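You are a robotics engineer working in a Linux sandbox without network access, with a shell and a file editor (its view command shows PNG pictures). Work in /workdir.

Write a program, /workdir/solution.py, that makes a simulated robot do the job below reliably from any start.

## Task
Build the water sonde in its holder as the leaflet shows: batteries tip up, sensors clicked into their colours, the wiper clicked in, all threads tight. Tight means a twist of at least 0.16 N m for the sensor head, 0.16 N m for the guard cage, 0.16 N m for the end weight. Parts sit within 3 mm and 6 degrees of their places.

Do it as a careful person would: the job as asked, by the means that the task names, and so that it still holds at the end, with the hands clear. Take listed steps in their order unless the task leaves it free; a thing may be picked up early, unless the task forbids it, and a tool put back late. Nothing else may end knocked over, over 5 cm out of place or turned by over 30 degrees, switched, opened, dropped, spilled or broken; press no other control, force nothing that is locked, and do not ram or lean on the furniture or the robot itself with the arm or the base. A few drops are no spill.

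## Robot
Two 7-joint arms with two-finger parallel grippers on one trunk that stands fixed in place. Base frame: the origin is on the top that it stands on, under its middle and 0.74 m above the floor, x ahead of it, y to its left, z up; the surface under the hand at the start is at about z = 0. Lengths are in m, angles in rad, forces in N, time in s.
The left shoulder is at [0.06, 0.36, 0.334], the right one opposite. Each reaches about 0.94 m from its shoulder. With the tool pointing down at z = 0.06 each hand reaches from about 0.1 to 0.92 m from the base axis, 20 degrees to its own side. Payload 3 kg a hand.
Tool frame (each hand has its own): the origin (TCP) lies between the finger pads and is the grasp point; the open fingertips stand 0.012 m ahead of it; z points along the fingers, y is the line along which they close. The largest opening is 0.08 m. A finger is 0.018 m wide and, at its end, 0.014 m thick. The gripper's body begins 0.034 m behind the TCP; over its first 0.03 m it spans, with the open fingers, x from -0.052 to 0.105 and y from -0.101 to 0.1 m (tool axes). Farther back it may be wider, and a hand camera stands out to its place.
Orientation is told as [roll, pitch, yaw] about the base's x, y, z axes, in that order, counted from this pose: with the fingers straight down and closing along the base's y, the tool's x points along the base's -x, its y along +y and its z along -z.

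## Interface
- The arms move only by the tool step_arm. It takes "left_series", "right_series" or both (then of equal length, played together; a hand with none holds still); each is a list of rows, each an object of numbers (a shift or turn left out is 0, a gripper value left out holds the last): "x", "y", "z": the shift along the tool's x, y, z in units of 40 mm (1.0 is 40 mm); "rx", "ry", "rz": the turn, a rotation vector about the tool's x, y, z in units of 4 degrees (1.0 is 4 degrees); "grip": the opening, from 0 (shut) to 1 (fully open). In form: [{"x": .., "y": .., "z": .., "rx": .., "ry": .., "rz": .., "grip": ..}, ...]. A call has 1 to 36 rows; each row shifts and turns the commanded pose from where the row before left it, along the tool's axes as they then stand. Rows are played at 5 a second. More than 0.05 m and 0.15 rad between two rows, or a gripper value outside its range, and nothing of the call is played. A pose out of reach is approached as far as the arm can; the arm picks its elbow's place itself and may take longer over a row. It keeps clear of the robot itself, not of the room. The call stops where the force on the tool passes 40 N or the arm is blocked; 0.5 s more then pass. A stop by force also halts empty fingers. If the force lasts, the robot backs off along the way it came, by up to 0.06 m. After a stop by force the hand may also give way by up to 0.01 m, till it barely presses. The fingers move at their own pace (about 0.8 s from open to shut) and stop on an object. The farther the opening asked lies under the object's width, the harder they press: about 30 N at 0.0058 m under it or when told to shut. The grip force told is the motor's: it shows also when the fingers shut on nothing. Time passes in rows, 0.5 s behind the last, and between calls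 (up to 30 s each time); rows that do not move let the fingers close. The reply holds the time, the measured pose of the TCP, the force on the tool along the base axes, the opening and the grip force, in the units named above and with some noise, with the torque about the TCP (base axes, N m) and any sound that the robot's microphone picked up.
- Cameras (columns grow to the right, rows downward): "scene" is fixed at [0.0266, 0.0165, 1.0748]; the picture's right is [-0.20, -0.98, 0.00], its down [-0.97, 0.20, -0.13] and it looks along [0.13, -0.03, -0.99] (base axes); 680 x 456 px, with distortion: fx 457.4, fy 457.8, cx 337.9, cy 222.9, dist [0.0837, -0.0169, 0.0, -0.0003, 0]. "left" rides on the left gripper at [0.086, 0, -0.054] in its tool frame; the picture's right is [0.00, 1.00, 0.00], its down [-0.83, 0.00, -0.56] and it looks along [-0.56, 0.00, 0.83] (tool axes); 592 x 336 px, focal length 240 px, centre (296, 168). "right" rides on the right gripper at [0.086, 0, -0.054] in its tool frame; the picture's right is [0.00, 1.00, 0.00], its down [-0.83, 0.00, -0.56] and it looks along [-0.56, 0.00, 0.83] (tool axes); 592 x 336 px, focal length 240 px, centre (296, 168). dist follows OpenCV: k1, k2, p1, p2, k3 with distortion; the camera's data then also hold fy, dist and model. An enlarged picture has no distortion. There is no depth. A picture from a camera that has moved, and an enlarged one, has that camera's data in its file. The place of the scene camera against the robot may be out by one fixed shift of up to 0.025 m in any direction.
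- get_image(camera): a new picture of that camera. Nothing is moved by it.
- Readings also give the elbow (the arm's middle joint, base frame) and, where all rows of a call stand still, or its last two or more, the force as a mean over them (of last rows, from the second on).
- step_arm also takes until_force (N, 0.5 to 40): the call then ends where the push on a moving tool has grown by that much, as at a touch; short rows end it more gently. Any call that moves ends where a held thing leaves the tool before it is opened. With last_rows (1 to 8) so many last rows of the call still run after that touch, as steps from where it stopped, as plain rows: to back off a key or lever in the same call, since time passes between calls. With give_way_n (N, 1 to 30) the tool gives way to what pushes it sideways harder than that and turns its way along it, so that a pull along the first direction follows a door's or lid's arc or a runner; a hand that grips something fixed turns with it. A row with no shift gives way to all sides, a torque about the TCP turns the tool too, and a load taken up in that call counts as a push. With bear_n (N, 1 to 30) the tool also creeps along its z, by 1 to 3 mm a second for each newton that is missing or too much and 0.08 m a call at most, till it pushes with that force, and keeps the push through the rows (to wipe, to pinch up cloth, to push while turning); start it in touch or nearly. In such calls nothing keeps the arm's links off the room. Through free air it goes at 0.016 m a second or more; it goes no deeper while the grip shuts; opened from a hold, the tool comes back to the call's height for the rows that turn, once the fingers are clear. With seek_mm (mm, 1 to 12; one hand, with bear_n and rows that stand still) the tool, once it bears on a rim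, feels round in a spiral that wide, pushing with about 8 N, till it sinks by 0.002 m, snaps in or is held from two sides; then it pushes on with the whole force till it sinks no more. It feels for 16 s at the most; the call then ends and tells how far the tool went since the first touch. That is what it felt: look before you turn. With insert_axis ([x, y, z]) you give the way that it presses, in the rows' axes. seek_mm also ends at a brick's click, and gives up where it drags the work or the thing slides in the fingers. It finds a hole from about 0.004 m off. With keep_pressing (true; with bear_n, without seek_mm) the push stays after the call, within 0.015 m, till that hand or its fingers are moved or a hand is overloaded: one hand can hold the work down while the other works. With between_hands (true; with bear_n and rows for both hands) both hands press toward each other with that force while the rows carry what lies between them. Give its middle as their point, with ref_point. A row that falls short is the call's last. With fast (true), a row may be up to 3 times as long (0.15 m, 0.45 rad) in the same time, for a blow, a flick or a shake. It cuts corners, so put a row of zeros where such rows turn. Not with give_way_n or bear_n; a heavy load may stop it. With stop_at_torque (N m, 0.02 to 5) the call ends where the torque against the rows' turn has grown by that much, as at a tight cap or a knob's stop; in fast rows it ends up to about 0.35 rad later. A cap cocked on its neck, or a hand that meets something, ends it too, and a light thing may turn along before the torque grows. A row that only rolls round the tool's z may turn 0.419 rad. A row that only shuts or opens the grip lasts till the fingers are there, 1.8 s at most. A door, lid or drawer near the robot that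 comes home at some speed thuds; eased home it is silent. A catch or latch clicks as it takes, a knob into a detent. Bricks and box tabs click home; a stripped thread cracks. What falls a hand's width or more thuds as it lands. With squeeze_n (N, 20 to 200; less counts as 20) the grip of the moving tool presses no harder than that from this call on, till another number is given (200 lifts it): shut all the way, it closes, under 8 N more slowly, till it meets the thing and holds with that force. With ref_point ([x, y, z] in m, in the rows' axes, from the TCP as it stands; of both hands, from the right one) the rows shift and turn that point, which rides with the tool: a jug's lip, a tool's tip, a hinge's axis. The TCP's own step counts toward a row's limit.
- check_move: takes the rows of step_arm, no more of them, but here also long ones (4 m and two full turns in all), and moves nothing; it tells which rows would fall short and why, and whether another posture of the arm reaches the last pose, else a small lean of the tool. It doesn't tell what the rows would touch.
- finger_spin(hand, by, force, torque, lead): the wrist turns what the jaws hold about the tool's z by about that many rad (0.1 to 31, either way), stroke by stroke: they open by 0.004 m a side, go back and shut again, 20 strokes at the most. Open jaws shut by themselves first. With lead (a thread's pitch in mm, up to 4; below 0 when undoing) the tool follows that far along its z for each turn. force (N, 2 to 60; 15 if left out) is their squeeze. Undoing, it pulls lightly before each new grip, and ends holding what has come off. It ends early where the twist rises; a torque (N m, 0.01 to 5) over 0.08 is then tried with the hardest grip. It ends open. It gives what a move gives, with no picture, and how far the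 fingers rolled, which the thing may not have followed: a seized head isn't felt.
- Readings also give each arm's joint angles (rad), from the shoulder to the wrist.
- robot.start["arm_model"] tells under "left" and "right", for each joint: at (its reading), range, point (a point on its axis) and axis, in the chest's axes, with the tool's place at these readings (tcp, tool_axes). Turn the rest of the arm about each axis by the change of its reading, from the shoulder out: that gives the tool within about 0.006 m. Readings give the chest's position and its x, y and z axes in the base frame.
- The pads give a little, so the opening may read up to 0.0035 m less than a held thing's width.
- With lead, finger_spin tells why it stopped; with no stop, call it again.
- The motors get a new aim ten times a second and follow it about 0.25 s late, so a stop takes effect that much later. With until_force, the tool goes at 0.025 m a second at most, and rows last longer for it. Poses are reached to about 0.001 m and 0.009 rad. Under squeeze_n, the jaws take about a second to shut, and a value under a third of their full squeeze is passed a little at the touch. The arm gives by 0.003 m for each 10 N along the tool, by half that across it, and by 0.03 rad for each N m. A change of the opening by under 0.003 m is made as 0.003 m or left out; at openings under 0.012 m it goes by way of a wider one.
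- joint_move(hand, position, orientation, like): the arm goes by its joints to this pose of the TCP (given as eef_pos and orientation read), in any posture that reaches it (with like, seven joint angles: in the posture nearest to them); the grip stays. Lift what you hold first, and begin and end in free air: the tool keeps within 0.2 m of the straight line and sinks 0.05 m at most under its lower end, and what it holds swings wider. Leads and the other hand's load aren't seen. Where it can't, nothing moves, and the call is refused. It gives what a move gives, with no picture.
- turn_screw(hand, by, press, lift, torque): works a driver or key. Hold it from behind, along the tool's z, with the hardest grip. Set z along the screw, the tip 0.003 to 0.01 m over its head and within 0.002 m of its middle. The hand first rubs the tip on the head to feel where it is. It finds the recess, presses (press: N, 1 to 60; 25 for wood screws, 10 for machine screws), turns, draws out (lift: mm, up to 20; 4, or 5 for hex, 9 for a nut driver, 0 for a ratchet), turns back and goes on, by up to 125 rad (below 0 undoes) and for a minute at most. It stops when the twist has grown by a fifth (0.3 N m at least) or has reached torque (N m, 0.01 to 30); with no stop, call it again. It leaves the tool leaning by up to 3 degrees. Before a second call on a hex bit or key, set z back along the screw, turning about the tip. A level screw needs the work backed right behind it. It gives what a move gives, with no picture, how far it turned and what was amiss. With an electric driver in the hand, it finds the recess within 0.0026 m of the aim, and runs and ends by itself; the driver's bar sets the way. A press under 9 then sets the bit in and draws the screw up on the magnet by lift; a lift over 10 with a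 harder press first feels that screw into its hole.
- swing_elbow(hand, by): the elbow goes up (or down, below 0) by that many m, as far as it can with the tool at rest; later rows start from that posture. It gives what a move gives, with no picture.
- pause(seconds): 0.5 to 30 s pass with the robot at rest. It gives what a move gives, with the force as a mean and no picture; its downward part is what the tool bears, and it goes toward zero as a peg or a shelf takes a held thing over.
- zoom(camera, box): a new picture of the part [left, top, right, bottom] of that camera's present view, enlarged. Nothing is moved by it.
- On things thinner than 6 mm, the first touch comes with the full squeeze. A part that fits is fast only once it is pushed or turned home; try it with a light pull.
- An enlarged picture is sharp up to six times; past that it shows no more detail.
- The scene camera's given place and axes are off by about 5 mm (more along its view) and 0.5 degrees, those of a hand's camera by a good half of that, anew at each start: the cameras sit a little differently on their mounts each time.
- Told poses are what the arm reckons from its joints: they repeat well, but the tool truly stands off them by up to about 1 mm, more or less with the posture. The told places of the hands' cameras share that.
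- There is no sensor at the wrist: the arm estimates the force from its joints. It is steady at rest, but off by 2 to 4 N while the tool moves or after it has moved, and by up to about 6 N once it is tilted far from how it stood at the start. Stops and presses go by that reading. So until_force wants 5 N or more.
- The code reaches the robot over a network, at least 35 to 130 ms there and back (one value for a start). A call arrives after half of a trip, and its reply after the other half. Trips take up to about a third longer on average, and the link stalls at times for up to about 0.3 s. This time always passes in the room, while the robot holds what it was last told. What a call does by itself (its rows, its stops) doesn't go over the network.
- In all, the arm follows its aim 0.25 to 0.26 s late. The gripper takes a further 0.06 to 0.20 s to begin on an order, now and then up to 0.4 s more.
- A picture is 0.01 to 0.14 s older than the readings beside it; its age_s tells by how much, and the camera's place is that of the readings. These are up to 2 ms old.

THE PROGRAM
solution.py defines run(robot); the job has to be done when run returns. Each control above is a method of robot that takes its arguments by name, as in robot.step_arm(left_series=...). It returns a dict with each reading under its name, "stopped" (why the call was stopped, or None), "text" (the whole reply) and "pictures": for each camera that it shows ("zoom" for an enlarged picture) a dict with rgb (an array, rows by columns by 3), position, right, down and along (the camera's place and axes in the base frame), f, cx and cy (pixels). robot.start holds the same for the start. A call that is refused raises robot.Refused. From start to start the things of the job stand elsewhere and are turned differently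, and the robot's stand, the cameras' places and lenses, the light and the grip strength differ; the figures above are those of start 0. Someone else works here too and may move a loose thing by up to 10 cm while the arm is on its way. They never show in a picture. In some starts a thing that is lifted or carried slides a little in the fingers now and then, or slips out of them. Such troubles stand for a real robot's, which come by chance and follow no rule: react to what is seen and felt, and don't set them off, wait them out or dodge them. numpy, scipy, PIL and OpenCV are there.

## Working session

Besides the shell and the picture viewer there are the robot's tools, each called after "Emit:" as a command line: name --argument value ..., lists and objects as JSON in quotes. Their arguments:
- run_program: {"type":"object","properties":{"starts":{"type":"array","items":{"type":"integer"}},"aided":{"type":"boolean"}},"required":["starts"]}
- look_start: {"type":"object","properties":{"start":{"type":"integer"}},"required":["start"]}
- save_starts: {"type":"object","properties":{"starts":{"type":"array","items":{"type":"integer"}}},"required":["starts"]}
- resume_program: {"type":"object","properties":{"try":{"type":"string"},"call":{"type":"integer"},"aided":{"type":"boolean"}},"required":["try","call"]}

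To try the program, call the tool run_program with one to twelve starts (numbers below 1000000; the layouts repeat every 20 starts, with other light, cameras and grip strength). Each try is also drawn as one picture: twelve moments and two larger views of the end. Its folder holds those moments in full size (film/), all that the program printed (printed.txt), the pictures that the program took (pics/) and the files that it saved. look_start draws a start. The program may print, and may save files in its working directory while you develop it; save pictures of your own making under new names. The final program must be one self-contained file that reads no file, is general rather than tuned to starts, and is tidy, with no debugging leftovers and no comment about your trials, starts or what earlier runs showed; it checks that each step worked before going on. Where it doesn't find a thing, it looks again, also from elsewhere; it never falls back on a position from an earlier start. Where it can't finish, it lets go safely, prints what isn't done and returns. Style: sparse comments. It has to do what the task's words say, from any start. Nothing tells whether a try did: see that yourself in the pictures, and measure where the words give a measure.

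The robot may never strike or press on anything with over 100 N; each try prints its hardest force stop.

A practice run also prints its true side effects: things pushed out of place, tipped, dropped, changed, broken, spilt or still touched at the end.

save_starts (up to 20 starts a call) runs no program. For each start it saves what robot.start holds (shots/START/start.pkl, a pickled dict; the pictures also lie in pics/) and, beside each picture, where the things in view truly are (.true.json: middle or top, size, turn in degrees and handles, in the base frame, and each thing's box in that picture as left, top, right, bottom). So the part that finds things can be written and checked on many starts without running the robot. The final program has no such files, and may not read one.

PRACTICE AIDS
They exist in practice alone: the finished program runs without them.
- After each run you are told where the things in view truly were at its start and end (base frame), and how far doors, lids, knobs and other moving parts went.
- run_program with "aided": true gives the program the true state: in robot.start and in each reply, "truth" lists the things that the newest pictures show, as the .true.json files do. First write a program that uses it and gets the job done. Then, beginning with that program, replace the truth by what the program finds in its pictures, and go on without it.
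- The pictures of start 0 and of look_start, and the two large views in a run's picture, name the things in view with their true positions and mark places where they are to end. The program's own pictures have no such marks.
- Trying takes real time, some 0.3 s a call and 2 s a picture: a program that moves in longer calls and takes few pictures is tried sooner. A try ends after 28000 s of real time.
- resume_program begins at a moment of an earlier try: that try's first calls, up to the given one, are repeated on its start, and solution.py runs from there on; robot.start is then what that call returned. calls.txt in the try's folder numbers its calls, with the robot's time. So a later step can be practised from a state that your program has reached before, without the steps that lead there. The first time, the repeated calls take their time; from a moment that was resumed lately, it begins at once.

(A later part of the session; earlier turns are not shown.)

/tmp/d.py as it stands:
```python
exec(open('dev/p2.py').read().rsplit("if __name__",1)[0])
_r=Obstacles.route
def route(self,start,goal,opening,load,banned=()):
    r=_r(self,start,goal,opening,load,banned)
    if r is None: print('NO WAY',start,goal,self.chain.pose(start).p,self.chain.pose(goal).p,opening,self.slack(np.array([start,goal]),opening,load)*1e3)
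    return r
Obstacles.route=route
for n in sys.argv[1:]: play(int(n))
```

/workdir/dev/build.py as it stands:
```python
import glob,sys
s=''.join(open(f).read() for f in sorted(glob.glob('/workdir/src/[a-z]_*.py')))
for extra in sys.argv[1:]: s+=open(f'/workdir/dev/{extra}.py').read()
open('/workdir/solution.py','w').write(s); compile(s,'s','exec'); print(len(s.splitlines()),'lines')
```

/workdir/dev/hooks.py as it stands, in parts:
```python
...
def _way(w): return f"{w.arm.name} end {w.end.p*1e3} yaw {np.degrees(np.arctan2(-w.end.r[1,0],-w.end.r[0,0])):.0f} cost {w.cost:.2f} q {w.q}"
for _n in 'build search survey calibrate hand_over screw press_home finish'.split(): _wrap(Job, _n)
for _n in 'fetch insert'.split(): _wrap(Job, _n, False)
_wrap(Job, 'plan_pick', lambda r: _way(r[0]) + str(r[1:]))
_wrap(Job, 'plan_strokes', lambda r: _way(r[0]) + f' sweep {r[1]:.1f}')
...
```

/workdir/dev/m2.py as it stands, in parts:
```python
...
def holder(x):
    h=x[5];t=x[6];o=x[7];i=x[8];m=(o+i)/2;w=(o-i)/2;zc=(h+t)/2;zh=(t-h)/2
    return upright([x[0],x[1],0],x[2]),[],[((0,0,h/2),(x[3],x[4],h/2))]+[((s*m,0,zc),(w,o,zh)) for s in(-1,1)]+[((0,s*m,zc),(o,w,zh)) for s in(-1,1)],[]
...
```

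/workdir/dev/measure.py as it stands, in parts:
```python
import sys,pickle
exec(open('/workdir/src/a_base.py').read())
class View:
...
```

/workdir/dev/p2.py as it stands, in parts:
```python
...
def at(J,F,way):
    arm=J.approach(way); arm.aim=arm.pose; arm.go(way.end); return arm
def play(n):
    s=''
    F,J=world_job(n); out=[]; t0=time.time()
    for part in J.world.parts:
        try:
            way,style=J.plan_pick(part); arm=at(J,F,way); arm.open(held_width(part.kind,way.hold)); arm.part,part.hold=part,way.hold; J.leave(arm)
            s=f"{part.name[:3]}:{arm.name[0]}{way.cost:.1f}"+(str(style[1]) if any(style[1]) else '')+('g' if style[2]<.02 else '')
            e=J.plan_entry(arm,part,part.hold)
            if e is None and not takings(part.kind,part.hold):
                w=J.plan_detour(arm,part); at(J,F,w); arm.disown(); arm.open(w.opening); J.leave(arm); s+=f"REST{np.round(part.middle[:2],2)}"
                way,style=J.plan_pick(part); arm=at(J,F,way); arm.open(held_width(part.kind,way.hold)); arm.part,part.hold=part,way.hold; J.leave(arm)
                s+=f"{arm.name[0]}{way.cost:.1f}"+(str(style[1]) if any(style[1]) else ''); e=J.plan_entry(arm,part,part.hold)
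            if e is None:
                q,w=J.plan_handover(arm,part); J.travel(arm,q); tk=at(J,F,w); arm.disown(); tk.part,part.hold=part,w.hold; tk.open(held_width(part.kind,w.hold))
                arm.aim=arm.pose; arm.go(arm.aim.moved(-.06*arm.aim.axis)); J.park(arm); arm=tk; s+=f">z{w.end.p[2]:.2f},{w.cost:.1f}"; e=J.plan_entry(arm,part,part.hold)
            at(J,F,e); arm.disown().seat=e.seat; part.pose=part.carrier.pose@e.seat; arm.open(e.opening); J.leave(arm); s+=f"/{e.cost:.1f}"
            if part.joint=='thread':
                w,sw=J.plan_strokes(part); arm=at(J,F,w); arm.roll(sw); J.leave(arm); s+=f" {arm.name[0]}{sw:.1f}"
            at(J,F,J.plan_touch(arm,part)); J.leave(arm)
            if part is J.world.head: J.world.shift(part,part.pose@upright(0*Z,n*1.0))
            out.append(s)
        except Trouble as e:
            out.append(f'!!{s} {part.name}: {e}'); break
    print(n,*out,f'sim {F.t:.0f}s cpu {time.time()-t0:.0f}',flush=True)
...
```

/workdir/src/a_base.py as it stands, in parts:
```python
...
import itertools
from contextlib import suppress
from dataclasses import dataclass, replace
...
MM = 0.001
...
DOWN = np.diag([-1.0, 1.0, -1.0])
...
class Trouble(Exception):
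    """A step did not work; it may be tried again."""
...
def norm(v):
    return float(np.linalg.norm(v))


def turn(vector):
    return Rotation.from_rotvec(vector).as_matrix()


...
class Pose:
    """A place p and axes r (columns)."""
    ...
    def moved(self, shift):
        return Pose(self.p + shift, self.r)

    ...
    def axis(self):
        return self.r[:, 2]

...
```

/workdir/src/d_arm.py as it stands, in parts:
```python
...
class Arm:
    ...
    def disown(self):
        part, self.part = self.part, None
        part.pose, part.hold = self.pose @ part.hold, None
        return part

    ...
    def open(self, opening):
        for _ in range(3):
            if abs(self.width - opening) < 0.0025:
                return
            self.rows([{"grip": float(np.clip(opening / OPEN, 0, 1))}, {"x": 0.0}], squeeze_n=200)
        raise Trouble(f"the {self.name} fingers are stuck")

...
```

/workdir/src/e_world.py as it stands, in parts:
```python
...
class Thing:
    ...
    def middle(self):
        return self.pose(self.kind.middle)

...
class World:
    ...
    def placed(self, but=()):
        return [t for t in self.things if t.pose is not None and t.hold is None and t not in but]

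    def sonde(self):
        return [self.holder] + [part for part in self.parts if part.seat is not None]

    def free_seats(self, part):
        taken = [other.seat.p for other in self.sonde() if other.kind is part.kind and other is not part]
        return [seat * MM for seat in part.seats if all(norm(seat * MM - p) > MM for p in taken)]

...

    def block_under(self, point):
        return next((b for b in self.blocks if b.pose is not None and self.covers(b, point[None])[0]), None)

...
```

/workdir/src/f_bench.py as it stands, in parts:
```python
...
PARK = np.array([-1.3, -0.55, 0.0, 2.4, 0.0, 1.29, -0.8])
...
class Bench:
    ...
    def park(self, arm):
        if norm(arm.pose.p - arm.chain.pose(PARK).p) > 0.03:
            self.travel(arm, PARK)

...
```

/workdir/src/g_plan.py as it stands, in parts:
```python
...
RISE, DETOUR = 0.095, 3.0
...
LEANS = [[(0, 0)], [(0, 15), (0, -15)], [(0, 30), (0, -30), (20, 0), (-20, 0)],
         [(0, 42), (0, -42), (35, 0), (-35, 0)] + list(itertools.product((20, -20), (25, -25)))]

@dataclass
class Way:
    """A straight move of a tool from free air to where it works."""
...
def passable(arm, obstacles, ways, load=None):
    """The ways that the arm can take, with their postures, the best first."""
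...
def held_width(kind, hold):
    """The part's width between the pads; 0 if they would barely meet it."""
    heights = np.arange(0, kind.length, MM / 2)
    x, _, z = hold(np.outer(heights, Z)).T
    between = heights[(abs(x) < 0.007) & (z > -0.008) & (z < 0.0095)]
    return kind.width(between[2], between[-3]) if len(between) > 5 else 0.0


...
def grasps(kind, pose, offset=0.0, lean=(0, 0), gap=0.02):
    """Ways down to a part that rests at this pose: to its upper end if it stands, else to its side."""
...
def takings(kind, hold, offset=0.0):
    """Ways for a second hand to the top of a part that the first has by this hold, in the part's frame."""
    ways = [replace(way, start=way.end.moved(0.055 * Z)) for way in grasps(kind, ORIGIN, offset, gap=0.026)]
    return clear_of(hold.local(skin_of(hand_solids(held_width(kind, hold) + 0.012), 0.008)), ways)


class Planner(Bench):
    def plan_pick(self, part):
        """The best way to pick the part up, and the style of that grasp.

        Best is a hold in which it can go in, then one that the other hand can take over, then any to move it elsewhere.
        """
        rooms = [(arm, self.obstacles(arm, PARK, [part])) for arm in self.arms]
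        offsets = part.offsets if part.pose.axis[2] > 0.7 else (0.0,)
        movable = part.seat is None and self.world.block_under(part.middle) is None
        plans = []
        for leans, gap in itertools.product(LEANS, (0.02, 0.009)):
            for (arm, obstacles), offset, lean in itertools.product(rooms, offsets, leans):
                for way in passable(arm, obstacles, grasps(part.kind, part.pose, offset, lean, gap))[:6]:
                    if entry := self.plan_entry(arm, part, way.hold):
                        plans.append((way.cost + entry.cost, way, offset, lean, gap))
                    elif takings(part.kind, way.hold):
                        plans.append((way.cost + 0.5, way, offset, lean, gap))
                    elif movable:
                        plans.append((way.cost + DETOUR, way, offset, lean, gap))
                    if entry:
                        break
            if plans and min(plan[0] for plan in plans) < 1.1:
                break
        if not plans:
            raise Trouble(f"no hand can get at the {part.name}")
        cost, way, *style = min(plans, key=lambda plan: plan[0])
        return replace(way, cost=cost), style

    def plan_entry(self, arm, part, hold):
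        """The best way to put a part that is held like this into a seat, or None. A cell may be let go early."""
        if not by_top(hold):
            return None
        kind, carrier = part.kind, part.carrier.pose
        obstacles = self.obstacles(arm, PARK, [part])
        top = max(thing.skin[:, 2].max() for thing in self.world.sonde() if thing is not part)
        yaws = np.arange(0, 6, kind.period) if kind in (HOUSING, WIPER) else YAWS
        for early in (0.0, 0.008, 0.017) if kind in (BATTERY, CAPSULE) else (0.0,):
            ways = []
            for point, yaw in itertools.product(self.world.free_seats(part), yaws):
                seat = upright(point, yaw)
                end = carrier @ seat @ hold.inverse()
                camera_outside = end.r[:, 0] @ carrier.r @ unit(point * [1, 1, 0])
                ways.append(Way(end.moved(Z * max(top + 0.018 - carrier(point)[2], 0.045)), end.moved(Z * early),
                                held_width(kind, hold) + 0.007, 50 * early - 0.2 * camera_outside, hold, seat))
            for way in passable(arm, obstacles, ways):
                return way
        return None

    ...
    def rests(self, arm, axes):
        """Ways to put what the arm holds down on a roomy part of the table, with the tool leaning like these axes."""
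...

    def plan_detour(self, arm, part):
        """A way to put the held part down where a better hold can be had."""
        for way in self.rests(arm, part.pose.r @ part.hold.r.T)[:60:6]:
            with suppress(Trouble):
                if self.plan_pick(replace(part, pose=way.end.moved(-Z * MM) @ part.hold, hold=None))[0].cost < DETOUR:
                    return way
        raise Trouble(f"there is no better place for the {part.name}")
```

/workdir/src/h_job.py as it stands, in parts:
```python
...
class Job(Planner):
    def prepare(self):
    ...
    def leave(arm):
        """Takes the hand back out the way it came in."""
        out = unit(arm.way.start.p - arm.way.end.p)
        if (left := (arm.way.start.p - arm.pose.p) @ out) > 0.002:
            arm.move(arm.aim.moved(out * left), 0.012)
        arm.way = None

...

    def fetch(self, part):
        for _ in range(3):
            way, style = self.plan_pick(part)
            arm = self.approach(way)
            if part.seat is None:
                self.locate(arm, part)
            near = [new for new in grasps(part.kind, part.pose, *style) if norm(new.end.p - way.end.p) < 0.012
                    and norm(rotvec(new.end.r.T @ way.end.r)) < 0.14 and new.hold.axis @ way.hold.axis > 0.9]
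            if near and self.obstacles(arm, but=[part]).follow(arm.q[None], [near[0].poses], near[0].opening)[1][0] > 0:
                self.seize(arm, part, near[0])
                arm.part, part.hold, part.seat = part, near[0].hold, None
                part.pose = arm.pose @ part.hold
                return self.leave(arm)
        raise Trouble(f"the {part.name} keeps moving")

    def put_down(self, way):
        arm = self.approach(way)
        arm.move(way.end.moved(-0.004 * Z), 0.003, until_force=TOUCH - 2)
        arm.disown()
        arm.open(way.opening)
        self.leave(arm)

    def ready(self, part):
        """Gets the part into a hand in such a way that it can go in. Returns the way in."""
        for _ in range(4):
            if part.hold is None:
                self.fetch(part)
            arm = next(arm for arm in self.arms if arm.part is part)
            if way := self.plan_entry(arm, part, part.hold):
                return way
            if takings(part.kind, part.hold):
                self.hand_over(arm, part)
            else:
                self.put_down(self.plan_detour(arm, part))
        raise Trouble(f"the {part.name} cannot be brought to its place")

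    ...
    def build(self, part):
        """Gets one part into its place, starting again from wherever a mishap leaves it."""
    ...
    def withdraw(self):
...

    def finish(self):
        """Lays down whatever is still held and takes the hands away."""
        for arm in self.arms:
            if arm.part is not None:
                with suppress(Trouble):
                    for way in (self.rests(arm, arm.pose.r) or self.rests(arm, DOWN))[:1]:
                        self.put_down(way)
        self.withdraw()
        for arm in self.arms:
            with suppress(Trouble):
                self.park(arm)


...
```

```bash
cd /workdir && python3 - <<'E'
def sub(f,a,b):
    s=open(f).read(); assert a in s,(f,a); open(f,'w').write(s.replace(a,b,1))
sub('src/a_base.py','from contextlib import suppress','from contextlib import contextmanager, suppress')
sub('src/e_world.py','''    def block_under(self''','''    @contextmanager
    def at_turn_of(self, part):
        """Within this, things stand as they will when it is the part's turn."""
        earlier = [(other, other.pose) for other in self.parts[:self.parts.index(part)] if other.seat is None]
        for other, _ in earlier:
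            other.seat = Pose(self.free_seats(other)[0])
            other.pose = other.carrier.pose @ other.seat
        try:
            yield
        finally:
            for other, pose in earlier:
                other.seat, other.pose = None, pose

    def block_under(self''')
s=open('src/g_plan.py').read()
a=s.index('LEANS = '); b=s.index('@dataclass\nclass Way')
s=s[:a]+'''LEANS = [sorted({(a * x, b * y) for x, y in tier for a in (1, -1) for b in (1, -1)})
         for tier in ([(0, 0)], [(0, 12)], [(0, 22), (15, 0)], [(0, 32), (15, 15), (25, 0)], [(0, 42), (25, 15), (20, 30)])]


'''+s[b:]
a=s.index('    def plan_pick'); b=s.index('    def plan_entry')
s=s[:a]+'''    def plan_pick(self, part, any_hold=False):
        """The best way to pick the part up, and the style of that grasp."""
        rooms = [(arm, self.obstacles(arm, PARK, [part])) for arm in self.arms]
        offsets = part.offsets if part.pose.axis[2] > 0.7 and not any_hold else (0.0,)
        plans = []
        for leans, gap in itertools.product(LEANS, (0.02, 0.009)):
            for (arm, obstacles), offset, lean in itertools.product(rooms, offsets, leans):
                for way in passable(arm, obstacles, grasps(part.kind, part.pose, offset, lean, gap))[:6]:
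                    sequel = 0.0 if any_hold else self.sequel(arm, part, way.hold)
                    plans.append((replace(way, cost=way.cost + sequel), (offset, lean, gap)))
                    if sequel < DETOUR:
                        break
            if any(way.cost < (0.6 if any_hold else 1.1) for way, _ in plans):
                break
        if all(way.cost == np.inf for way, _ in plans):
            raise Trouble(f"no hand can get at the {part.name}")
        return min(plans, key=lambda plan: plan[0].cost)

    def sequel(self, arm, part, hold):
        """The cost of what follows a grasp: putting the part in, handing it over, or moving it to take it anew."""
        if entry := self.plan_entry(arm, part, hold):
            return entry.cost
        if takings(part.kind, hold):
            return 0.5
        return DETOUR if part.seat is None and self.world.block_under(part.middle) is None else np.inf

    def pick_cost(self, part, any_hold=False):
        with suppress(Trouble):
            return self.plan_pick(part, any_hold)[0].cost
        return np.inf

'''+s[b:]
a=s.index('    def plan_detour')
s=s[:a]+'''    def plan_detour(self, arm, part):
        """A way to put the held part down where a good hold can be had when its turn comes."""
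        plans = []
        for way in self.rests(arm, part.pose.r @ part.hold.r.T)[:80:8]:
            with self.world.at_turn_of(part):
                plans.append((self.pick_cost(replace(part, pose=way.end.moved(-Z * MM) @ part.hold, hold=None)), way))
            if plans[-1][0] < 1.1:
                break
        if all(cost >= DETOUR for cost, _ in plans):
            raise Trouble(f"there is no better place for the {part.name}")
        return min(plans, key=lambda plan: plan[0])[1]

    def crowded(self):
        """The parts beside the holder that will be hard to get at once the sonde stands there, with that cost."""
        world, costs = self.world, {}
        for part in world.placed(world.sonde()):
            if part in world.parts[1:] and not world.block_under(part.middle) and norm(part.middle - world.holder.middle) < 0.2:
                with world.at_turn_of(part):
                    costs[part] = self.pick_cost(part)
        return {part: cost for part, cost in costs.items() if cost > 1.8}
'''
open('src/g_plan.py','w').write(s)
sub('src/h_job.py','''    def fetch(self, part):
        for _ in range(3):
            way, style = self.plan_pick(part)
''','''    def fetch(self, part, any_hold=False):
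        """Picks the part up. Returns the arm."""
        for _ in range(3):
            way, style = self.plan_pick(part, any_hold)
''')
sub('src/h_job.py','''                return self.leave(arm)
        raise Trouble(f"the {part.name} keeps moving")
''','''                self.leave(arm)
                return arm
        raise Trouble(f"the {part.name} keeps moving")
''')
sub('src/h_job.py','''    def ready(self, part):''','''    def lay_down(self, arm):
        for way in (self.rests(arm, arm.pose.r) or self.rests(arm, DOWN))[:1]:
            self.put_down(way)

    def make_room(self, crowded):
        """Moves parts away from the holder while that is still easy."""
        for part, later in list(crowded.items()):
            if part.pose is not None and part.seat is None and self.pick_cost(part, True) + 1 < min(later, DETOUR):
                del crowded[part]
                try:
                    self.put_down(self.plan_detour(self.fetch(part, True), part))
                except Trouble:
                    self.withdraw()
                    self.empty_hands()

    def ready(self, part):''')
s=open('src/h_job.py').read()
a=s.index('    def finish(self)'); 
s=s[:a]+'''    def empty_hands(self):
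        for arm in self.arms:
            if arm.part is not None:
                with suppress(Trouble):
                    for way in (self.rests(arm, arm.pose.r) or self.rests(arm, DOWN))[:1]:
                        self.put_down(way)
        self.withdraw()

    def finish(self):
        self.empty_hands()
        for arm in self.arms:
            with suppress(Trouble):
                self.park(arm)


def run(robot):
    job = Job(robot)
    try:
        job.prepare()
        crowded = job.crowded()
        for part in job.world.parts:
            crowded.pop(part, None)
            job.make_room(crowded)
            job.build(part)
    except Trouble as trouble:
        print(f"Stopped: {trouble}.")
    job.finish()
    missing = [part.name for part in job.world.parts if not part.built]
    print("Not done: " + ", ".join(missing) + "." if missing else "The sonde is built.")
'''
s=s.replace('''    def lay_down(self, arm):
        for way in (self.rests(arm, arm.pose.r) or self.rests(arm, DOWN))[:1]:
            self.put_down(way)

''','')
open('src/h_job.py','w').write(s)
sub('dev/p2.py','''    for part in J.world.parts:
        try:
''','''    C=J.crowded(); out.append(str({p.name:round(float(c),1) for p,c in C.items()}))
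    for part in J.world.parts:
        try:
            C.pop(part,None)
            for p,later in list(C.items()):
                if J.pick_cost(p,True)+1<min(later,DETOUR):
                    del C[p]; way,style=J.plan_pick(p,True); arm=at(J,F,way); arm.open(held_width(p.kind,way.hold)); arm.part,p.hold=p,way.hold; J.leave(arm)
                    w=J.plan_detour(arm,p); at(J,F,w); arm.disown(); arm.open(w.opening); J.leave(arm); out.append(f"MOVE {p.name}{style[1]}{np.round(p.middle[:2],2)}")
''')
sub('dev/hooks.py',"lambda r: _way(r[0]) + str(r[1:]))","lambda r: _way(r[0]) + str(r[1]))")
sub('dev/hooks.py',"'build search survey calibrate hand_over screw press_home finish'","'build search survey calibrate hand_over screw press_home finish put_down'")
E
(python3 /tmp/d.py 0 4 5 & python3 /tmp/d.py 2 8 13; wait)
```

```text
0 {'guard cage': 2.1} MOVE guard cage(0, 0)[ 0.42 -0.45] bat:r1.1(0, -12)/0.1 dry:r0.0/0.0 bat:r0.5/0.5 bat:l0.6/0.5 bat:l0.5/0.5 bat:r0.6/0.5 sen:r0.9/0.0 r5.3 red:l0.4/-0.1 yel:l0.2/-0.0 gre:l-0.0/-0.1 whi:l0.2/0.1 wip:l4.2(0, 42)REST[0.41 0.44]l1.1>z0.22,0.5/0.5 gua:r0.7>z0.30,0.2/0.0 l5.3 end:l0.7/0.5 l5.3 sim 437s cpu 19
2 {} bat:r0.1/0.0 dry:r0.3/0.0 bat:r0.5/0.5 bat:r0.5/0.5 bat:r0.7/0.5 bat:r1.4/0.9 sen:r0.5/0.0 r5.3 red:l0.7/0.2 yel:l0.6/0.3 gre:l0.1/0.1 whi:l0.2/0.2 wip:l1.4>z0.21,0.6/0.5 gua:l0.9>z0.21,0.3/0.0 r5.3 end:r1.7(0, -22)/0.6 r5.3 sim 388s cpu 24
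4 {} bat:r0.5/0.2 dry:l0.1/0.0 bat:l0.5/0.5 bat:l0.5/0.5 bat:l0.5/0.5 bat:r1.1/0.8 sen:l0.7/0.0 l5.3 red:l1.3(0, 32)/-0.1 yel:r0.4(0, 12)/-0.0 gre:r1.1(0, -12)/0.1 whi:l0.5(0, -12)/0.2 wip:r0.5>z0.22,0.5/0.5 gua:l0.8>z0.30,0.3/0.1 r5.3 end:l0.7/0.5 l5.3 sim 407s cpu 29
8 {} bat:l0.1/0.0 dry:r0.1/0.0 bat:r0.5/0.5 bat:r0.5/0.5 bat:r0.7/0.5 bat:l1.4(0, 22)/0.8 sen:r0.1/0.0 r5.3 red:l0.6/-0.1 yel:l0.2/-0.0 gre:l0.2/-0.1 whi:l0.2/0.1 wip:l1.5>z0.21,0.6/0.5 gua:l0.6>z0.30,0.2/0.0 r5.3 end:l0.7/0.6 l5.3 sim 413s cpu 24
5 {} bat:r0.1/0.0 dry:l0.2/0.1 bat:l2.3(0, 42)/0.9 bat:l0.6/0.5 bat:l0.7/0.7 bat:r0.6/0.5 sen:r0.0/0.0 r5.3 red:r0.4/-0.1 yel:l0.3/0.0 gre:r0.0/-0.0 whi:r0.2/0.2 wip:r0.5>z0.22,0.5/0.5 gua:l0.7>z0.21,0.3/0.0 r5.3 end:l0.7/0.5 l5.3 sim 406s cpu 19
13 {} bat:l0.1/0.0 dry:r0.3/0.2 bat:r0.5/0.5 bat:l0.6/0.5 bat:r1.7(0, -12)/1.4 bat:r1.4/0.8 sen:r0.2/0.2 r5.3 red:l0.5/-0.2 yel:l0.4/0.1 gre:l1.0(0, -22)/0.4 whi:l0.2/0.2 wip:r1.3(0, 12)>z0.22,0.3/0.5 gua:l0.5>z0.30,0.2/0.0 r5.3 end:l1.0(0, 22)/0.6 l5.3 sim 421s cpu 36
```

```bash
cd /workdir && python3 dev/build.py hooks
```

```text
1904 lines
```

Emit:
run_program --starts '[1,6,9]' --aided true

```text
start 1: the program ran to its end; ended at 900 s after 616 calls; force stops 0; side effects: none; picture: runs/022_start1/film.png
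truly, at the start (base frame, m): battery housing middle [0.381, 0.078, 0.037], turned -158.0 degrees; green battery middle [0.361, 0.345, 0.025], turned -70.0 degrees; green battery middle [0.468, -0.167, 0.025], turned -174.0 degrees; green battery middle [0.348, 0.295, 0.025], turned 109.0 degrees; green battery middle [0.315, 0.111, 0.025], turned -42.0 degrees; drying capsule middle [0.501, 0.137, 0.036], turned -87.0 degrees; sensor head middle [0.248, -0.107, 0.029], turned 7.0 degrees; acidity sensor middle [0.353, -0.271, 0.032], turned -96.0 degrees; conductivity sensor middle [0.404, -0.322, 0.036], turned -96.0 degrees; oxygen sensor middle [0.348, -0.316, 0.04], turned -96.0 degrees; turbidity sensor middle [0.408, -0.277, 0.044], turned -96.0 degrees; wiper middle [0.438, -0.533, 0.006], turned -71.0 degrees; guard cage middle [0.168, -0.222, 0.029], turned -164.0 degrees; end weight middle [0.512, -0.336, 0.01], turned -59.0 degrees; sensor block middle [0.376, -0.319, 0.015], turned -96.0 degrees; sample bottle middle [0.76, -0.52, 0.068], turned -107.0 degrees
truly, at the end (base frame, m): battery housing middle [0.38, -0.1, 0.045], turned -179.0 degrees; green battery middle [0.361, 0.345, 0.025], turned -70.0 degrees; green battery middle [0.468, -0.167, 0.025], turned -174.0 degrees; green battery middle [0.348, 0.295, 0.025], turned 109.0 degrees; green battery middle [0.315, 0.111, 0.025], turned -42.0 degrees; drying capsule middle [0.501, 0.137, 0.036], turned -87.0 degrees; sensor head middle [0.248, -0.107, 0.029], turned 7.0 degrees; acidity sensor middle [0.353, -0.271, 0.032], turned -96.0 degrees; conductivity sensor middle [0.404, -0.322, 0.036], turned -96.0 degrees; oxygen sensor middle [0.348, -0.316, 0.04], turned -96.0 degrees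; turbidity sensor middle [0.408, -0.277, 0.044], turned -96.0 degrees; wiper middle [0.438, -0.533, 0.006], turned -71.0 degrees; guard cage middle [0.168, -0.222, 0.029], turned -164.0 degrees; end weight middle [0.512, -0.336, 0.01], turned -59.0 degrees
Trying again: the battery housing is not in its seat.
Trying again: the battery housing is nowhere to be seen.
Trying again: the battery housing is nowhere to be seen.
Trying again: the battery housing is nowhere to be seen.
Trying again: the battery housing is nowhere to be seen.
Trying again: the battery housing is nowhere to be seen.
Trying again: the battery housing is nowhere to be seen.
Trying again: the battery housing is nowhere to be seen.
Stopped: the battery housing could not be fitted.
Not done: battery housing, drying capsule, battery, battery, battery, battery, sensor head, red sensor, yellow sensor, green sensor, white sensor, wiper, guard cage, end weight.

start 6: the program ran to its end; ended at 622 s after 287 calls; force stops 0; side effects: none; picture: runs/022_start6/film.png
truly, at the start (base frame, m): battery housing middle [0.439, 0.156, 0.037], turned -44.0 degrees; green battery middle [0.226, 0.023, 0.025], turned 81.0 degrees; green battery middle [0.17, 0.327, 0.025], turned 172.0 degrees; green battery middle [0.294, 0.107, 0.025], turned 131.0 degrees; green battery middle [0.109, 0.186, 0.025], turned 100.0 degrees; drying capsule middle [0.318, 0.172, 0.036], turned -82.0 degrees; sensor head middle [0.177, -0.04, 0.029], turned 56.0 degrees; acidity sensor middle [0.347, -0.21, 0.032], turned -59.0 degrees; conductivity sensor middle [0.418, -0.22, 0.036], turned -59.0 degrees; oxygen sensor middle [0.37, -0.248, 0.04], turned -59.0 degrees; turbidity sensor middle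 [0.395, -0.181, 0.044], turned -59.0 degrees; wiper middle [0.215, -0.19, 0.006], turned -47.0 degrees; guard cage middle [0.439, 0.036, 0.029], turned -53.0 degrees; end weight middle [0.424, -0.077, 0.01], turned 106.0 degrees; leaflet middle [0.637, 0.011, 0.133], turned -91.0 degrees; sample bottle middle [0.71, -0.42, 0.068], turned -107.0 degrees
truly, at the end (base frame, m): battery housing middle [0.502, 0.406, 0.029], turned -29.0 degrees; green battery middle [0.226, 0.023, 0.025], turned 81.0 degrees; green battery middle [0.17, 0.327, 0.025], turned 172.0 degrees; green battery middle [0.294, 0.107, 0.025], turned 131.0 degrees; green battery middle [0.109, 0.186, 0.025], turned 100.0 degrees; drying capsule middle [0.318, 0.172, 0.036], turned -82.0 degrees; sensor head middle [0.177, -0.04, 0.029], turned 56.0 degrees; acidity sensor middle [0.347, -0.21, 0.032], turned -59.0 degrees; conductivity sensor middle [0.418, -0.22, 0.036], turned -59.0 degrees; oxygen sensor middle [0.37, -0.248, 0.04], turned -59.0 degrees; turbidity sensor middle [0.395, -0.181, 0.044], turned -59.0 degrees; wiper middle [0.215, -0.19, 0.006], turned -47.0 degrees; guard cage middle [0.439, 0.036, 0.029], turned -53.0 degrees; end weight middle [0.424, -0.077, 0.01], turned 106.0 degrees
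Trying again: the fingers missed the battery housing.
Trying again: the battery housing is not where it was.
Trying again: the battery housing does not go in.
Trying again: the battery housing does not go in.
Trying again: the battery housing does not go in.
Trying again: the battery housing does not go in.
Trying again: the battery housing does not go in.
Trying again: the battery housing does not go in.
Stopped: the battery housing could not be fitted.
Not done: battery housing, drying capsule, battery, battery, battery, battery, sensor head, red sensor, yellow sensor, green sensor, white sensor, wiper, guard cage, end weight.

start 9: the program ran to its end; ended at 664 s after 340 calls; force stops 7, the hardest at 56 N; side effects: none; picture: runs/022_start9/film.png
truly, at the start (base frame, m): battery housing middle [0.451, 0.158, 0.037], turned 52.0 degrees; green battery middle [0.516, 0.364, 0.025], turned 16.0 degrees; green battery middle [0.364, 0.189, 0.025], turned -114.0 degrees; green battery middle [0.499, 0.323, 0.025], turned -152.0 degrees; green battery middle [0.298, 0.289, 0.025], turned -61.0 degrees; drying capsule middle [0.414, 0.253, 0.036], turned -76.0 degrees; sensor head middle [0.235, 0.07, 0.029], turned 35.0 degrees; acidity sensor middle [0.392, -0.125, 0.032], turned -96.0 degrees; conductivity sensor middle [0.443, -0.176, 0.036], turned -96.0 degrees; oxygen sensor middle [0.387, -0.17, 0.04], turned -96.0 degrees; turbidity sensor middle [0.447, -0.131, 0.044], turned -96.0 degrees; wiper middle [0.145, -0.222, 0.006], turned 123.0 degrees; guard cage middle [0.503, -0.023, 0.029], turned -141.0 degrees; end weight middle [0.372, -0.41, 0.01], turned 0.0 degrees; leaflet middle [0.687, 0.077, 0.133], turned -87.0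 degrees; sensor block middle [0.415, -0.173, 0.015], turned -96.0 degrees
truly, at the end (base frame, m): battery housing middle [0.559, -0.299, 0.037], turned -168.0 degrees; green battery middle [0.516, 0.364, 0.025], turned 16.0 degrees; green battery middle [0.364, 0.189, 0.025], turned -114.0 degrees; green battery middle [0.499, 0.323, 0.025], turned -152.0 degrees; green battery middle [0.298, 0.289, 0.025], turned -61.0 degrees; drying capsule middle [0.414, 0.253, 0.036], turned -76.0 degrees; sensor head middle [0.235, 0.07, 0.029], turned 35.0 degrees; acidity sensor middle [0.392, -0.125, 0.032], turned -96.0 degrees; conductivity sensor middle [0.443, -0.176, 0.036], turned -96.0 degrees; oxygen sensor middle [0.387, -0.17, 0.04], turned -96.0 degrees; turbidity sensor middle [0.447, -0.131, 0.044], turned -96.0 degrees; wiper middle [0.145, -0.222, 0.006], turned 123.0 degrees; guard cage middle [0.503, -0.023, 0.029], turned -141.0 degrees; end weight middle [0.372, -0.41, 0.01], turned 0.0 degrees
Trying again: the battery housing does not go in.
Trying again: the battery housing does not go in.
Trying again: the battery housing does not go in.
Trying again: the battery housing does not go in.
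Trying again: the battery housing does not go in.
Trying again: the battery housing does not go in.
Trying again: the battery housing does not go in.
Trying again: the battery housing does not go in.
Stopped: the battery housing could not be fitted.
Not done: battery housing, drying capsule, battery, battery, battery, battery, sensor head, red sensor, yellow sensor, green sensor, white sensor, wiper, guard cage, end weight.
```

```bash
cd /workdir && ls runs/022_start1; for s in 1 6 9; do echo == $s; sed -n '/build battery housing/,$p' runs/022_start$s/log.txt | head -24 | cut -c1-250; done; grep -c best runs/022_start1/log.txt; sed -n '1,/build battery housing/p' runs/022_start1/log.txt | cut -c1-150 | grep -v best
```

```text
calls.txt
film
film.png
fits.pkl
log.txt
pics
printed.txt
solution.py
world.pkl
== 1
[72 97s] build battery housing
[72 97s]   plan_pick battery housing right end [381.9  78.2  54. ] yaw 84 cost 0.09 q [ 0.9  0.3  0.   2.2 -0.   0.6 -0.5](0.0, (0, 0), 0.02) cpu 0.3
[75 111s]   best battery housing 0.93 [380.6  76.9   0. ] up 1 cpu 0.0
[75 111s]   fit 29 battery housing 0.94 moved [0.7 0.9 0. ] err [ 0.3 -0.2 -0. ] tilt 0.0/0 yaw 22/-158
[82 123s]   held 30 battery housing [0.81, 0.84, 0.42, 0.33, 0.28, 0.27] hold [-0.  -0.2 53.5] d [-0.  -0.2 -0.5] deg [-0.1 -0.1  0.2] err [-0.1  0.2  0.5] tilt 0.3/0 yaw -0/-180
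[82 123s]   fit 30 holder 0.58 moved [ 0.1 -0.6  0. ] 
[85 126s]   held 31 battery housing [0.81, 0.74, 0.39, 0.35, 0.47, 0.31] hold [ 0.2 -0.1 53. ] d [ 0.2  0.1 -0.4] deg [-0.1 -0.   1. ] err [-0.1 -0.   0.9] tilt 0.4/0 yaw -1/-180
[85 126s]   fit 31 holder 0.56 moved [-0.7 -0.1  0. ] 
[89 132s]     r step_arm 9 {'until_force': 8} p [379.5 -99.6  62.3] F [-1.2 -1.7  1.9] Mz 0.1 q7 -0.374 w 0.058 stopped in row 9 (right hand): the force on the tool changed by as muc 
[91 134s] press_home right battery housing
[95 140s]     r step_arm 9 {'until_force': 8} p [379.3 -99.8  94.4] F [-1.5 -1.5  2.3] Mz 0.03 q7 -0.358 w 0.04 stopped in row 9 (right hand): the force on the tool changed by as muc 
[96 142s] !! TROUBLE in press_home : the battery housing is not in its seat
[96 142s] search battery housing
[99 145s]   best battery housing 0.36 [ 384.9 -100.     0. ] up 1 cpu 0.1
[102 150s]   best battery housing 0.00  cpu 0.0
[102 150s] survey 
[118 169s]   best block 0.94 [497.3 184.    0. ] up 1 cpu 1.1
[118 169s]   best block 0.90 [ 374.7 -319.1    0. ] up 1 cpu 0.9
[118 169s]   best sensor head 0.79 [ 247.7 -107.5    0. ] up 1 cpu 0.1
[118 169s]   best battery housing 0.00  cpu 0.1
[118 169s]   best guard cage 0.70 [ 215.  -208.7   29. ] up 0 cpu 0.6
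[118 169s]   best end weight 0.86 [ 512.4 -336.2    0. ] up 1 cpu 0.1
[118 169s]   best drying capsule 0.99 [501.1 138.2   5. ] up 1 cpu 0.1
[118 169s]   best battery 0.93 [314.7 111.4   0. ] up 1 cpu 0.1
== 6
[73 97s] build battery housing
[73 97s]   plan_pick battery housing right end [436.3 157.2  54. ] yaw 56 cost 0.09 q [ 0.9  0.5 -0.   1.9  0.   0.8 -0. ](0.0, (0, 0), 0.02) cpu 0.4
[76 116s]   best battery housing 0.92 [439.  155.9   0. ] up 1 cpu 0.0
[76 116s]   fit 29 battery housing 0.91 moved [0.5 0.3 0. ] err [0.4 0.2 0. ] tilt 0.0/0 yaw 47/-44
[79 124s] !! TROUBLE in fetch : the fingers missed the battery housing
[81 128s]   plan_pick battery housing right end [439.4 156.2  54. ] yaw 62 cost 0.02 q [ 0.9  0.5  0.   1.9  0.   0.8 -0.1](0.0, (0, 0), 0.02) cpu 0.4
[84 130s]   best battery housing 0.00  cpu 0.1
[84 130s] !! TROUBLE in fetch : the battery housing is not where it was
[84 130s] search battery housing
[90 142s]   best battery housing 0.86 [477.  220.6   0. ] up 1 cpu 0.1
[90 142s]   plan_pick battery housing left end [477.  220.6  54. ] yaw -9 cost 0.05 q [ 0.3  0.  -0.   2.6  0.   0.5  0.2](0.0, (0, 0), 0.02) cpu 0.2
[93 146s]   best battery housing 0.89 [477.  220.6   0. ] up 1 cpu 0.0
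[93 146s]   fit 32 battery housing 0.63 moved [0.5 0.6 0. ] err [0.5 0.2 0. ] tilt 0.0/0 yaw 66/-41
[101 159s]   held 33 battery housing [0.6, 0.48, 0.35, 0.27, 0.27, 0.25] hold [ 0.1 -0.  53.5] d [ 0.1 -0.  -0.5] deg [ 0.  -0.3 -1.8] err [0.2 0.3 0.4] tilt 0.4/0 yaw 2/-108
[101 159s]   fit 33 holder 0.72 moved [-0.3  0.3  0. ] 
[104 162s]   held 34 battery housing [0.59, 0.38, 0.37, 0.33, 0.3, 0.26] hold [ 0.3  0.3 53.5] d [ 0.2  0.3 -0. ] deg [-0.1 -0.  -0.1] err [0.5 0.4 0.9] tilt 0.2/0 yaw -0/-110
[104 162s]   fit 34 holder 0.63 moved [0.2 0.  0. ] 
[106 164s]     l step_arm 8 {'until_force': 8} p [330.2   0.   75.2] F [-0.3 -0.9 -2.4] Mz -0.07 q7 -0.391 w 0.0578 stopped in row 5 (left hand): the force on the tool changed by as much 
[108 165s]   held 35 battery housing [0.62, 0.38, 0.39, 0.34, 0.36, 0.23] hold [-0.1  0.3 53.7] d [-0.4  0.   0.2] deg [ 0.  -0.2 -0.9] err [ 0.2 -0.2  1.1] tilt 0.3/0 yaw 0/-110
[108 165s]   fit 35 holder 0.72 moved [-0.  0.  0.] 
[110 168s]     l step_arm 9 {'until_force': 8} p [330.2  -0.   75.2] F [-0.5 -0.8 -1.3] Mz 0.12 q7 -0.415 w 0.0578 stopped in row 5 (left hand): the force on the tool changed by as much 
[111 185s]     l step_arm 5 {'seek_mm': 5} p [322.3   1.8  74.9] F [ 0.9 -1.   5.2] Mz -0.02 q7 -0.354 w 0.0578  
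[113 186s]   held 36 battery housing [0.35, 0.58, 0.24, 0.28, 0.29, 0.22] hold [ 3.3  0.2 53.5] d [ 3.4 -0.2 -0.2] deg [-0.   3.4 -0. ] err [ 0.6 -0.   0.2] tilt 3.9/4 yaw -0/-111
[113 186s]   fit 36 holder 0.68 moved [-0.4 -0.2  0. ] 
== 9
[93 130s] build battery housing
[93 130s]   plan_pick battery housing right end [453.5 161.1  54. ] yaw -118 cost 0.06 q [ 0.9  0.5  0.   1.8  0.   0.8 -3.3](0.0, (0, 0), 0.02) cpu 0.4
[96 138s]   best battery housing 0.76 [450.8 157.1   0. ] up 1 cpu 0.0
[96 138s]   fit 37 battery housing 0.63 moved [0.3 0.5 0. ] err [ 0.1 -0.4  0. ] tilt 0.0/0 yaw 32/52
[103 150s]   held 38 battery housing [0.63, 0.47, 0.41, 0.37, 0.36, 0.25] hold [-0.2 -0.3 54.4] d [-0.2 -0.3  0.4] deg [-0.  -0.6  0.5] err [-0.5 -0.1 -0. ] tilt 0.5/0 yaw -0/20
[103 150s]   fit 38 holder 0.36 moved [-1.7 -0.   0. ] 
[106 153s]   held 39 battery housing [0.63, 0.47, 0.34, 0.38, 0.33, 0.27] hold [-0.1 -0.8 53.8] d [ 0.  -0.4 -0.7] deg [-0.1 -0.2  0.9] err [-0.9  0.7  0.8] tilt 0.2/0 yaw -1/21
[106 153s]   fit 39 holder 0.45 moved [ 0.3 -2.8  0. ] 
[108 155s]     r step_arm 9 {'until_force': 8} p [380.3  50.1  75.5] F [ 0.   0.2 -2.8] Mz -0.05 q7 -2.798 w 0.0572 stopped in row 5 (right hand): the force on the tool changed by as muc 
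[110 156s]   held 40 battery housing [0.65, 0.36, 0.43, 0.42, 0.51, 0.28] hold [-0.5 -0.7 53.8] d [-0.4  0.   0. ] deg [-0.1 -0.5  0.6] err [0.1 0.9 1.2] tilt 0.4/1 yaw -1/21
[110 156s]   fit 40 holder 0.43 moved [-0.1 -0.2  0. ] 
[112 159s]     r step_arm 9 {'until_force': 8} p [380.1  50.   75.7] F [ 0.8  0.3 -2.7] Mz -0.13 q7 -2.798 w 0.0571 stopped in row 5 (right hand): the force on the tool changed by as muc 
[113 174s]     r step_arm 5 {'seek_mm': 5} p [383.5  40.1  75.1] F [1.6 2.  2.3] Mz -0.18 q7 -2.737 w 0.056  
[115 175s]   held 41 battery housing [0.64, 0.38, 0.45, 0.31, 0.3, 0.26] hold [-5.9 -0.6 51.9] d [-5.3  0.1 -1.9] deg [ 0.  -4.6 -1. ] err [-0.4  0.2  0.4] tilt 5.1/5 yaw 0/16
[115 175s]   fit 41 holder 0.45 moved [-0.3 -0.4  0. ] 
[120 180s]     r step_arm 8 {'until_force': 8} p [380.7  50.7  74.3] F [-0.7  1.2 -1.2] Mz -0.09 q7 -2.712 w 0.056 stopped in row 4 (right hand): the force on the tool changed by as muc 
[121 197s]     r step_arm 5 {'seek_mm': 5} p [373.2  47.4  74.1] F [ 2.3 -1.3  5.3] Mz -0.06 q7 -2.648 w 0.056  
[123 198s]   held 42 battery housing [0.63, 0.45, 0.42, 0.37, 0.4, 0.31] hold [-6.7 -0.8 51.7] d [-0.9 -0.2 -0.2] deg [-0.  -0.8 -1.1] err [-0.9  0.3  1. ] tilt 0.5/0 yaw 1/16
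[123 198s]   fit 42 holder 0.51 moved [-0.   0.6  0. ] 
[126 201s]     r step_arm 8 {'until_force': 8} p [381.2  50.7  74.4] F [ 0.1  0.5 -4. ] Mz 0.03 q7 -2.642 w 0.056 stopped in row 4 (right hand): the force on the tool changed by as muc 
[127 214s]     r step_arm 5 {'seek_mm': 5} p [379.9  38.8  74.2] F [3.7 3.6 4.4] Mz -0.07 q7 -2.616 w 0.056  
[127 214s] !! TROUBLE in insert : the battery housing does not go in
[131 217s]   held 43 battery housing [0.71, 0.51, 0.45, 0.41, 0.33, 0.27] hold [-7.8 -0.5 51.4] d [-1.1  0.4 -0.3] deg [ 0.  -0.9 -0.8] err [-0.7  0.5  1.3] tilt 0.9/1 yaw 1/15
[131 217s]   fit 43 holder 0.57 moved [-0.1 -0.6  0. ] 
154
[2 3s] survey 
[16 16s] calibrate left
[34 42s]   fit 14 holder 0.67 moved [0.2 0.2 0. ] 
[37 49s] calibrate right
[56 78s]   fit 20 holder 0.65 moved [ 0.  -1.5  0. ] 
[56 78s] survey 
[72 97s]   plan_pick sensor head left end [ 248.6 -106.8   40. ] yaw -130 cost 0.14 q [ 1.2  0.2  0.   2.4 -0.   0.5 -1.1](0.0, (0, 0), 0.02) cpu 0.5
[72 97s]   plan_pick battery right end [ 469.7 -169.1   48. ] yaw -75 cost 0.55 q [ 0.4  0.1 -0.   2.6 -0.   0.5  1.7](-0.003, (0, 0), 0.02) cpu 1.3
[72 97s] build battery housing
```

```bash
cd /workdir && sed -n '1,/build battery housing/p' runs/022_start9/log.txt | cut -c1-110; tail -5 runs/022_start6/log.txt | cut -c1-200; grep -B1 -A3 -m1 'until_force' runs/022_start1/calls.txt | cut -c1-700
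```

```text
[2 3s] survey 
[14 9s]   best leaflet 0.88 [594.  70.   0.] up 1 cpu 0.3
[14 9s]   best holder 0.95 [383.2  53.9   0. ] up 1 cpu 1.4
[16 15s] calibrate left
[35 39s]   fit 14 holder 0.62 moved [-1.3  0.4  0. ] 
[38 49s] calibrate right
[57 75s]   fit 20 holder 0.67 moved [-0.3 -0.3  0. ] 
[57 75s] survey 
[74 97s]   best leaflet 0.97 [594.  80.   0.] up 1 cpu 0.3
[74 97s]   best holder 0.87 [381.6  53.7   0. ] up 1 cpu 1.2
[74 97s]   best block 0.91 [ 418.2 -172.2    0. ] up 1 cpu 1.0
[74 97s]   best block 0.90 [402.5 298.1   0. ] up 1 cpu 1.0
[74 97s]   best sensor head 0.86 [236.   73.2   0. ] up 1 cpu 0.3
[74 97s]   best battery housing 0.91 [453.5 161.1   0. ] up 1 cpu 0.1
[74 97s]   best guard cage 0.85 [544.7  10.1  29. ] up 0 cpu 0.4
[74 97s]   best end weight 0.83 [ 374.2 -408.3    0. ] up 1 cpu 0.1
[74 97s]   best drying capsule 0.93 [413.7 253.8   5. ] up 1 cpu 0.1
[74 97s]   best battery 0.86 [366.5 192.7   0. ] up 1 cpu 0.1
[74 97s]   best battery 0.79 [499.2 324.3   0. ] up 1 cpu 0.1
[74 97s]   best battery 0.72 [516.5 367.1   0. ] up 1 cpu 0.1
[74 97s]   best battery 0.68 [ 391.1 -164.    36. ] up 0 cpu 0.3
[74 97s]   best wiper 0.56 [ 105.9 -244.9    4.8] up 0 cpu 3.9
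[74 97s]   best red sensor 0.90 [ 395.7 -124.2    5. ] up 1 cpu 0.1
[74 97s]   best yellow sensor 0.90 [ 443.8 -174.     5. ] up 1 cpu 0.1
[74 97s]   best green sensor 0.38 [ 388.3 -168.     5. ] up 1 cpu 0.2
[74 97s]   best white sensor 0.91 [ 449. -129.    5.] up 1 cpu 0.1
[93 130s]   best green sensor 0.53 [ 385.9 -171.     5. ] up 1 cpu 0.9
[93 130s]   plan_pick sensor head right end [236.   73.2  40. ] yaw -131 cost 0.06 q [ 1.2  0.1  0.   2.5  0. 
[93 130s]   plan_pick guard cage left end [474.9 -44.4  36.7] yaw 37 cost 0.92 q [ 0.8  0.5 -0.   1.9 -0.   1.
[93 130s]   plan_pick battery right end [368.6 190.6  48. ] yaw 135 cost 0.52 q [ 1.1  0.5  0.   1.9 -0.   0.8
[93 130s] build battery housing
[280 609s] finish 
[280 609s] put_down 
[284 615s]     l step_arm 33 {'until_force': 6} p [563.9 449.8 137.6] F [-1.1 -0.3 -0.6] Mz -0.08 q7 -0.019 w 0.0 stopped in row 1 (left hand): the held thing left the tool; the comman 
[284 615s] !! TROUBLE in put_down : the battery housing left the left hand
[287 622s] END cpu 26
```

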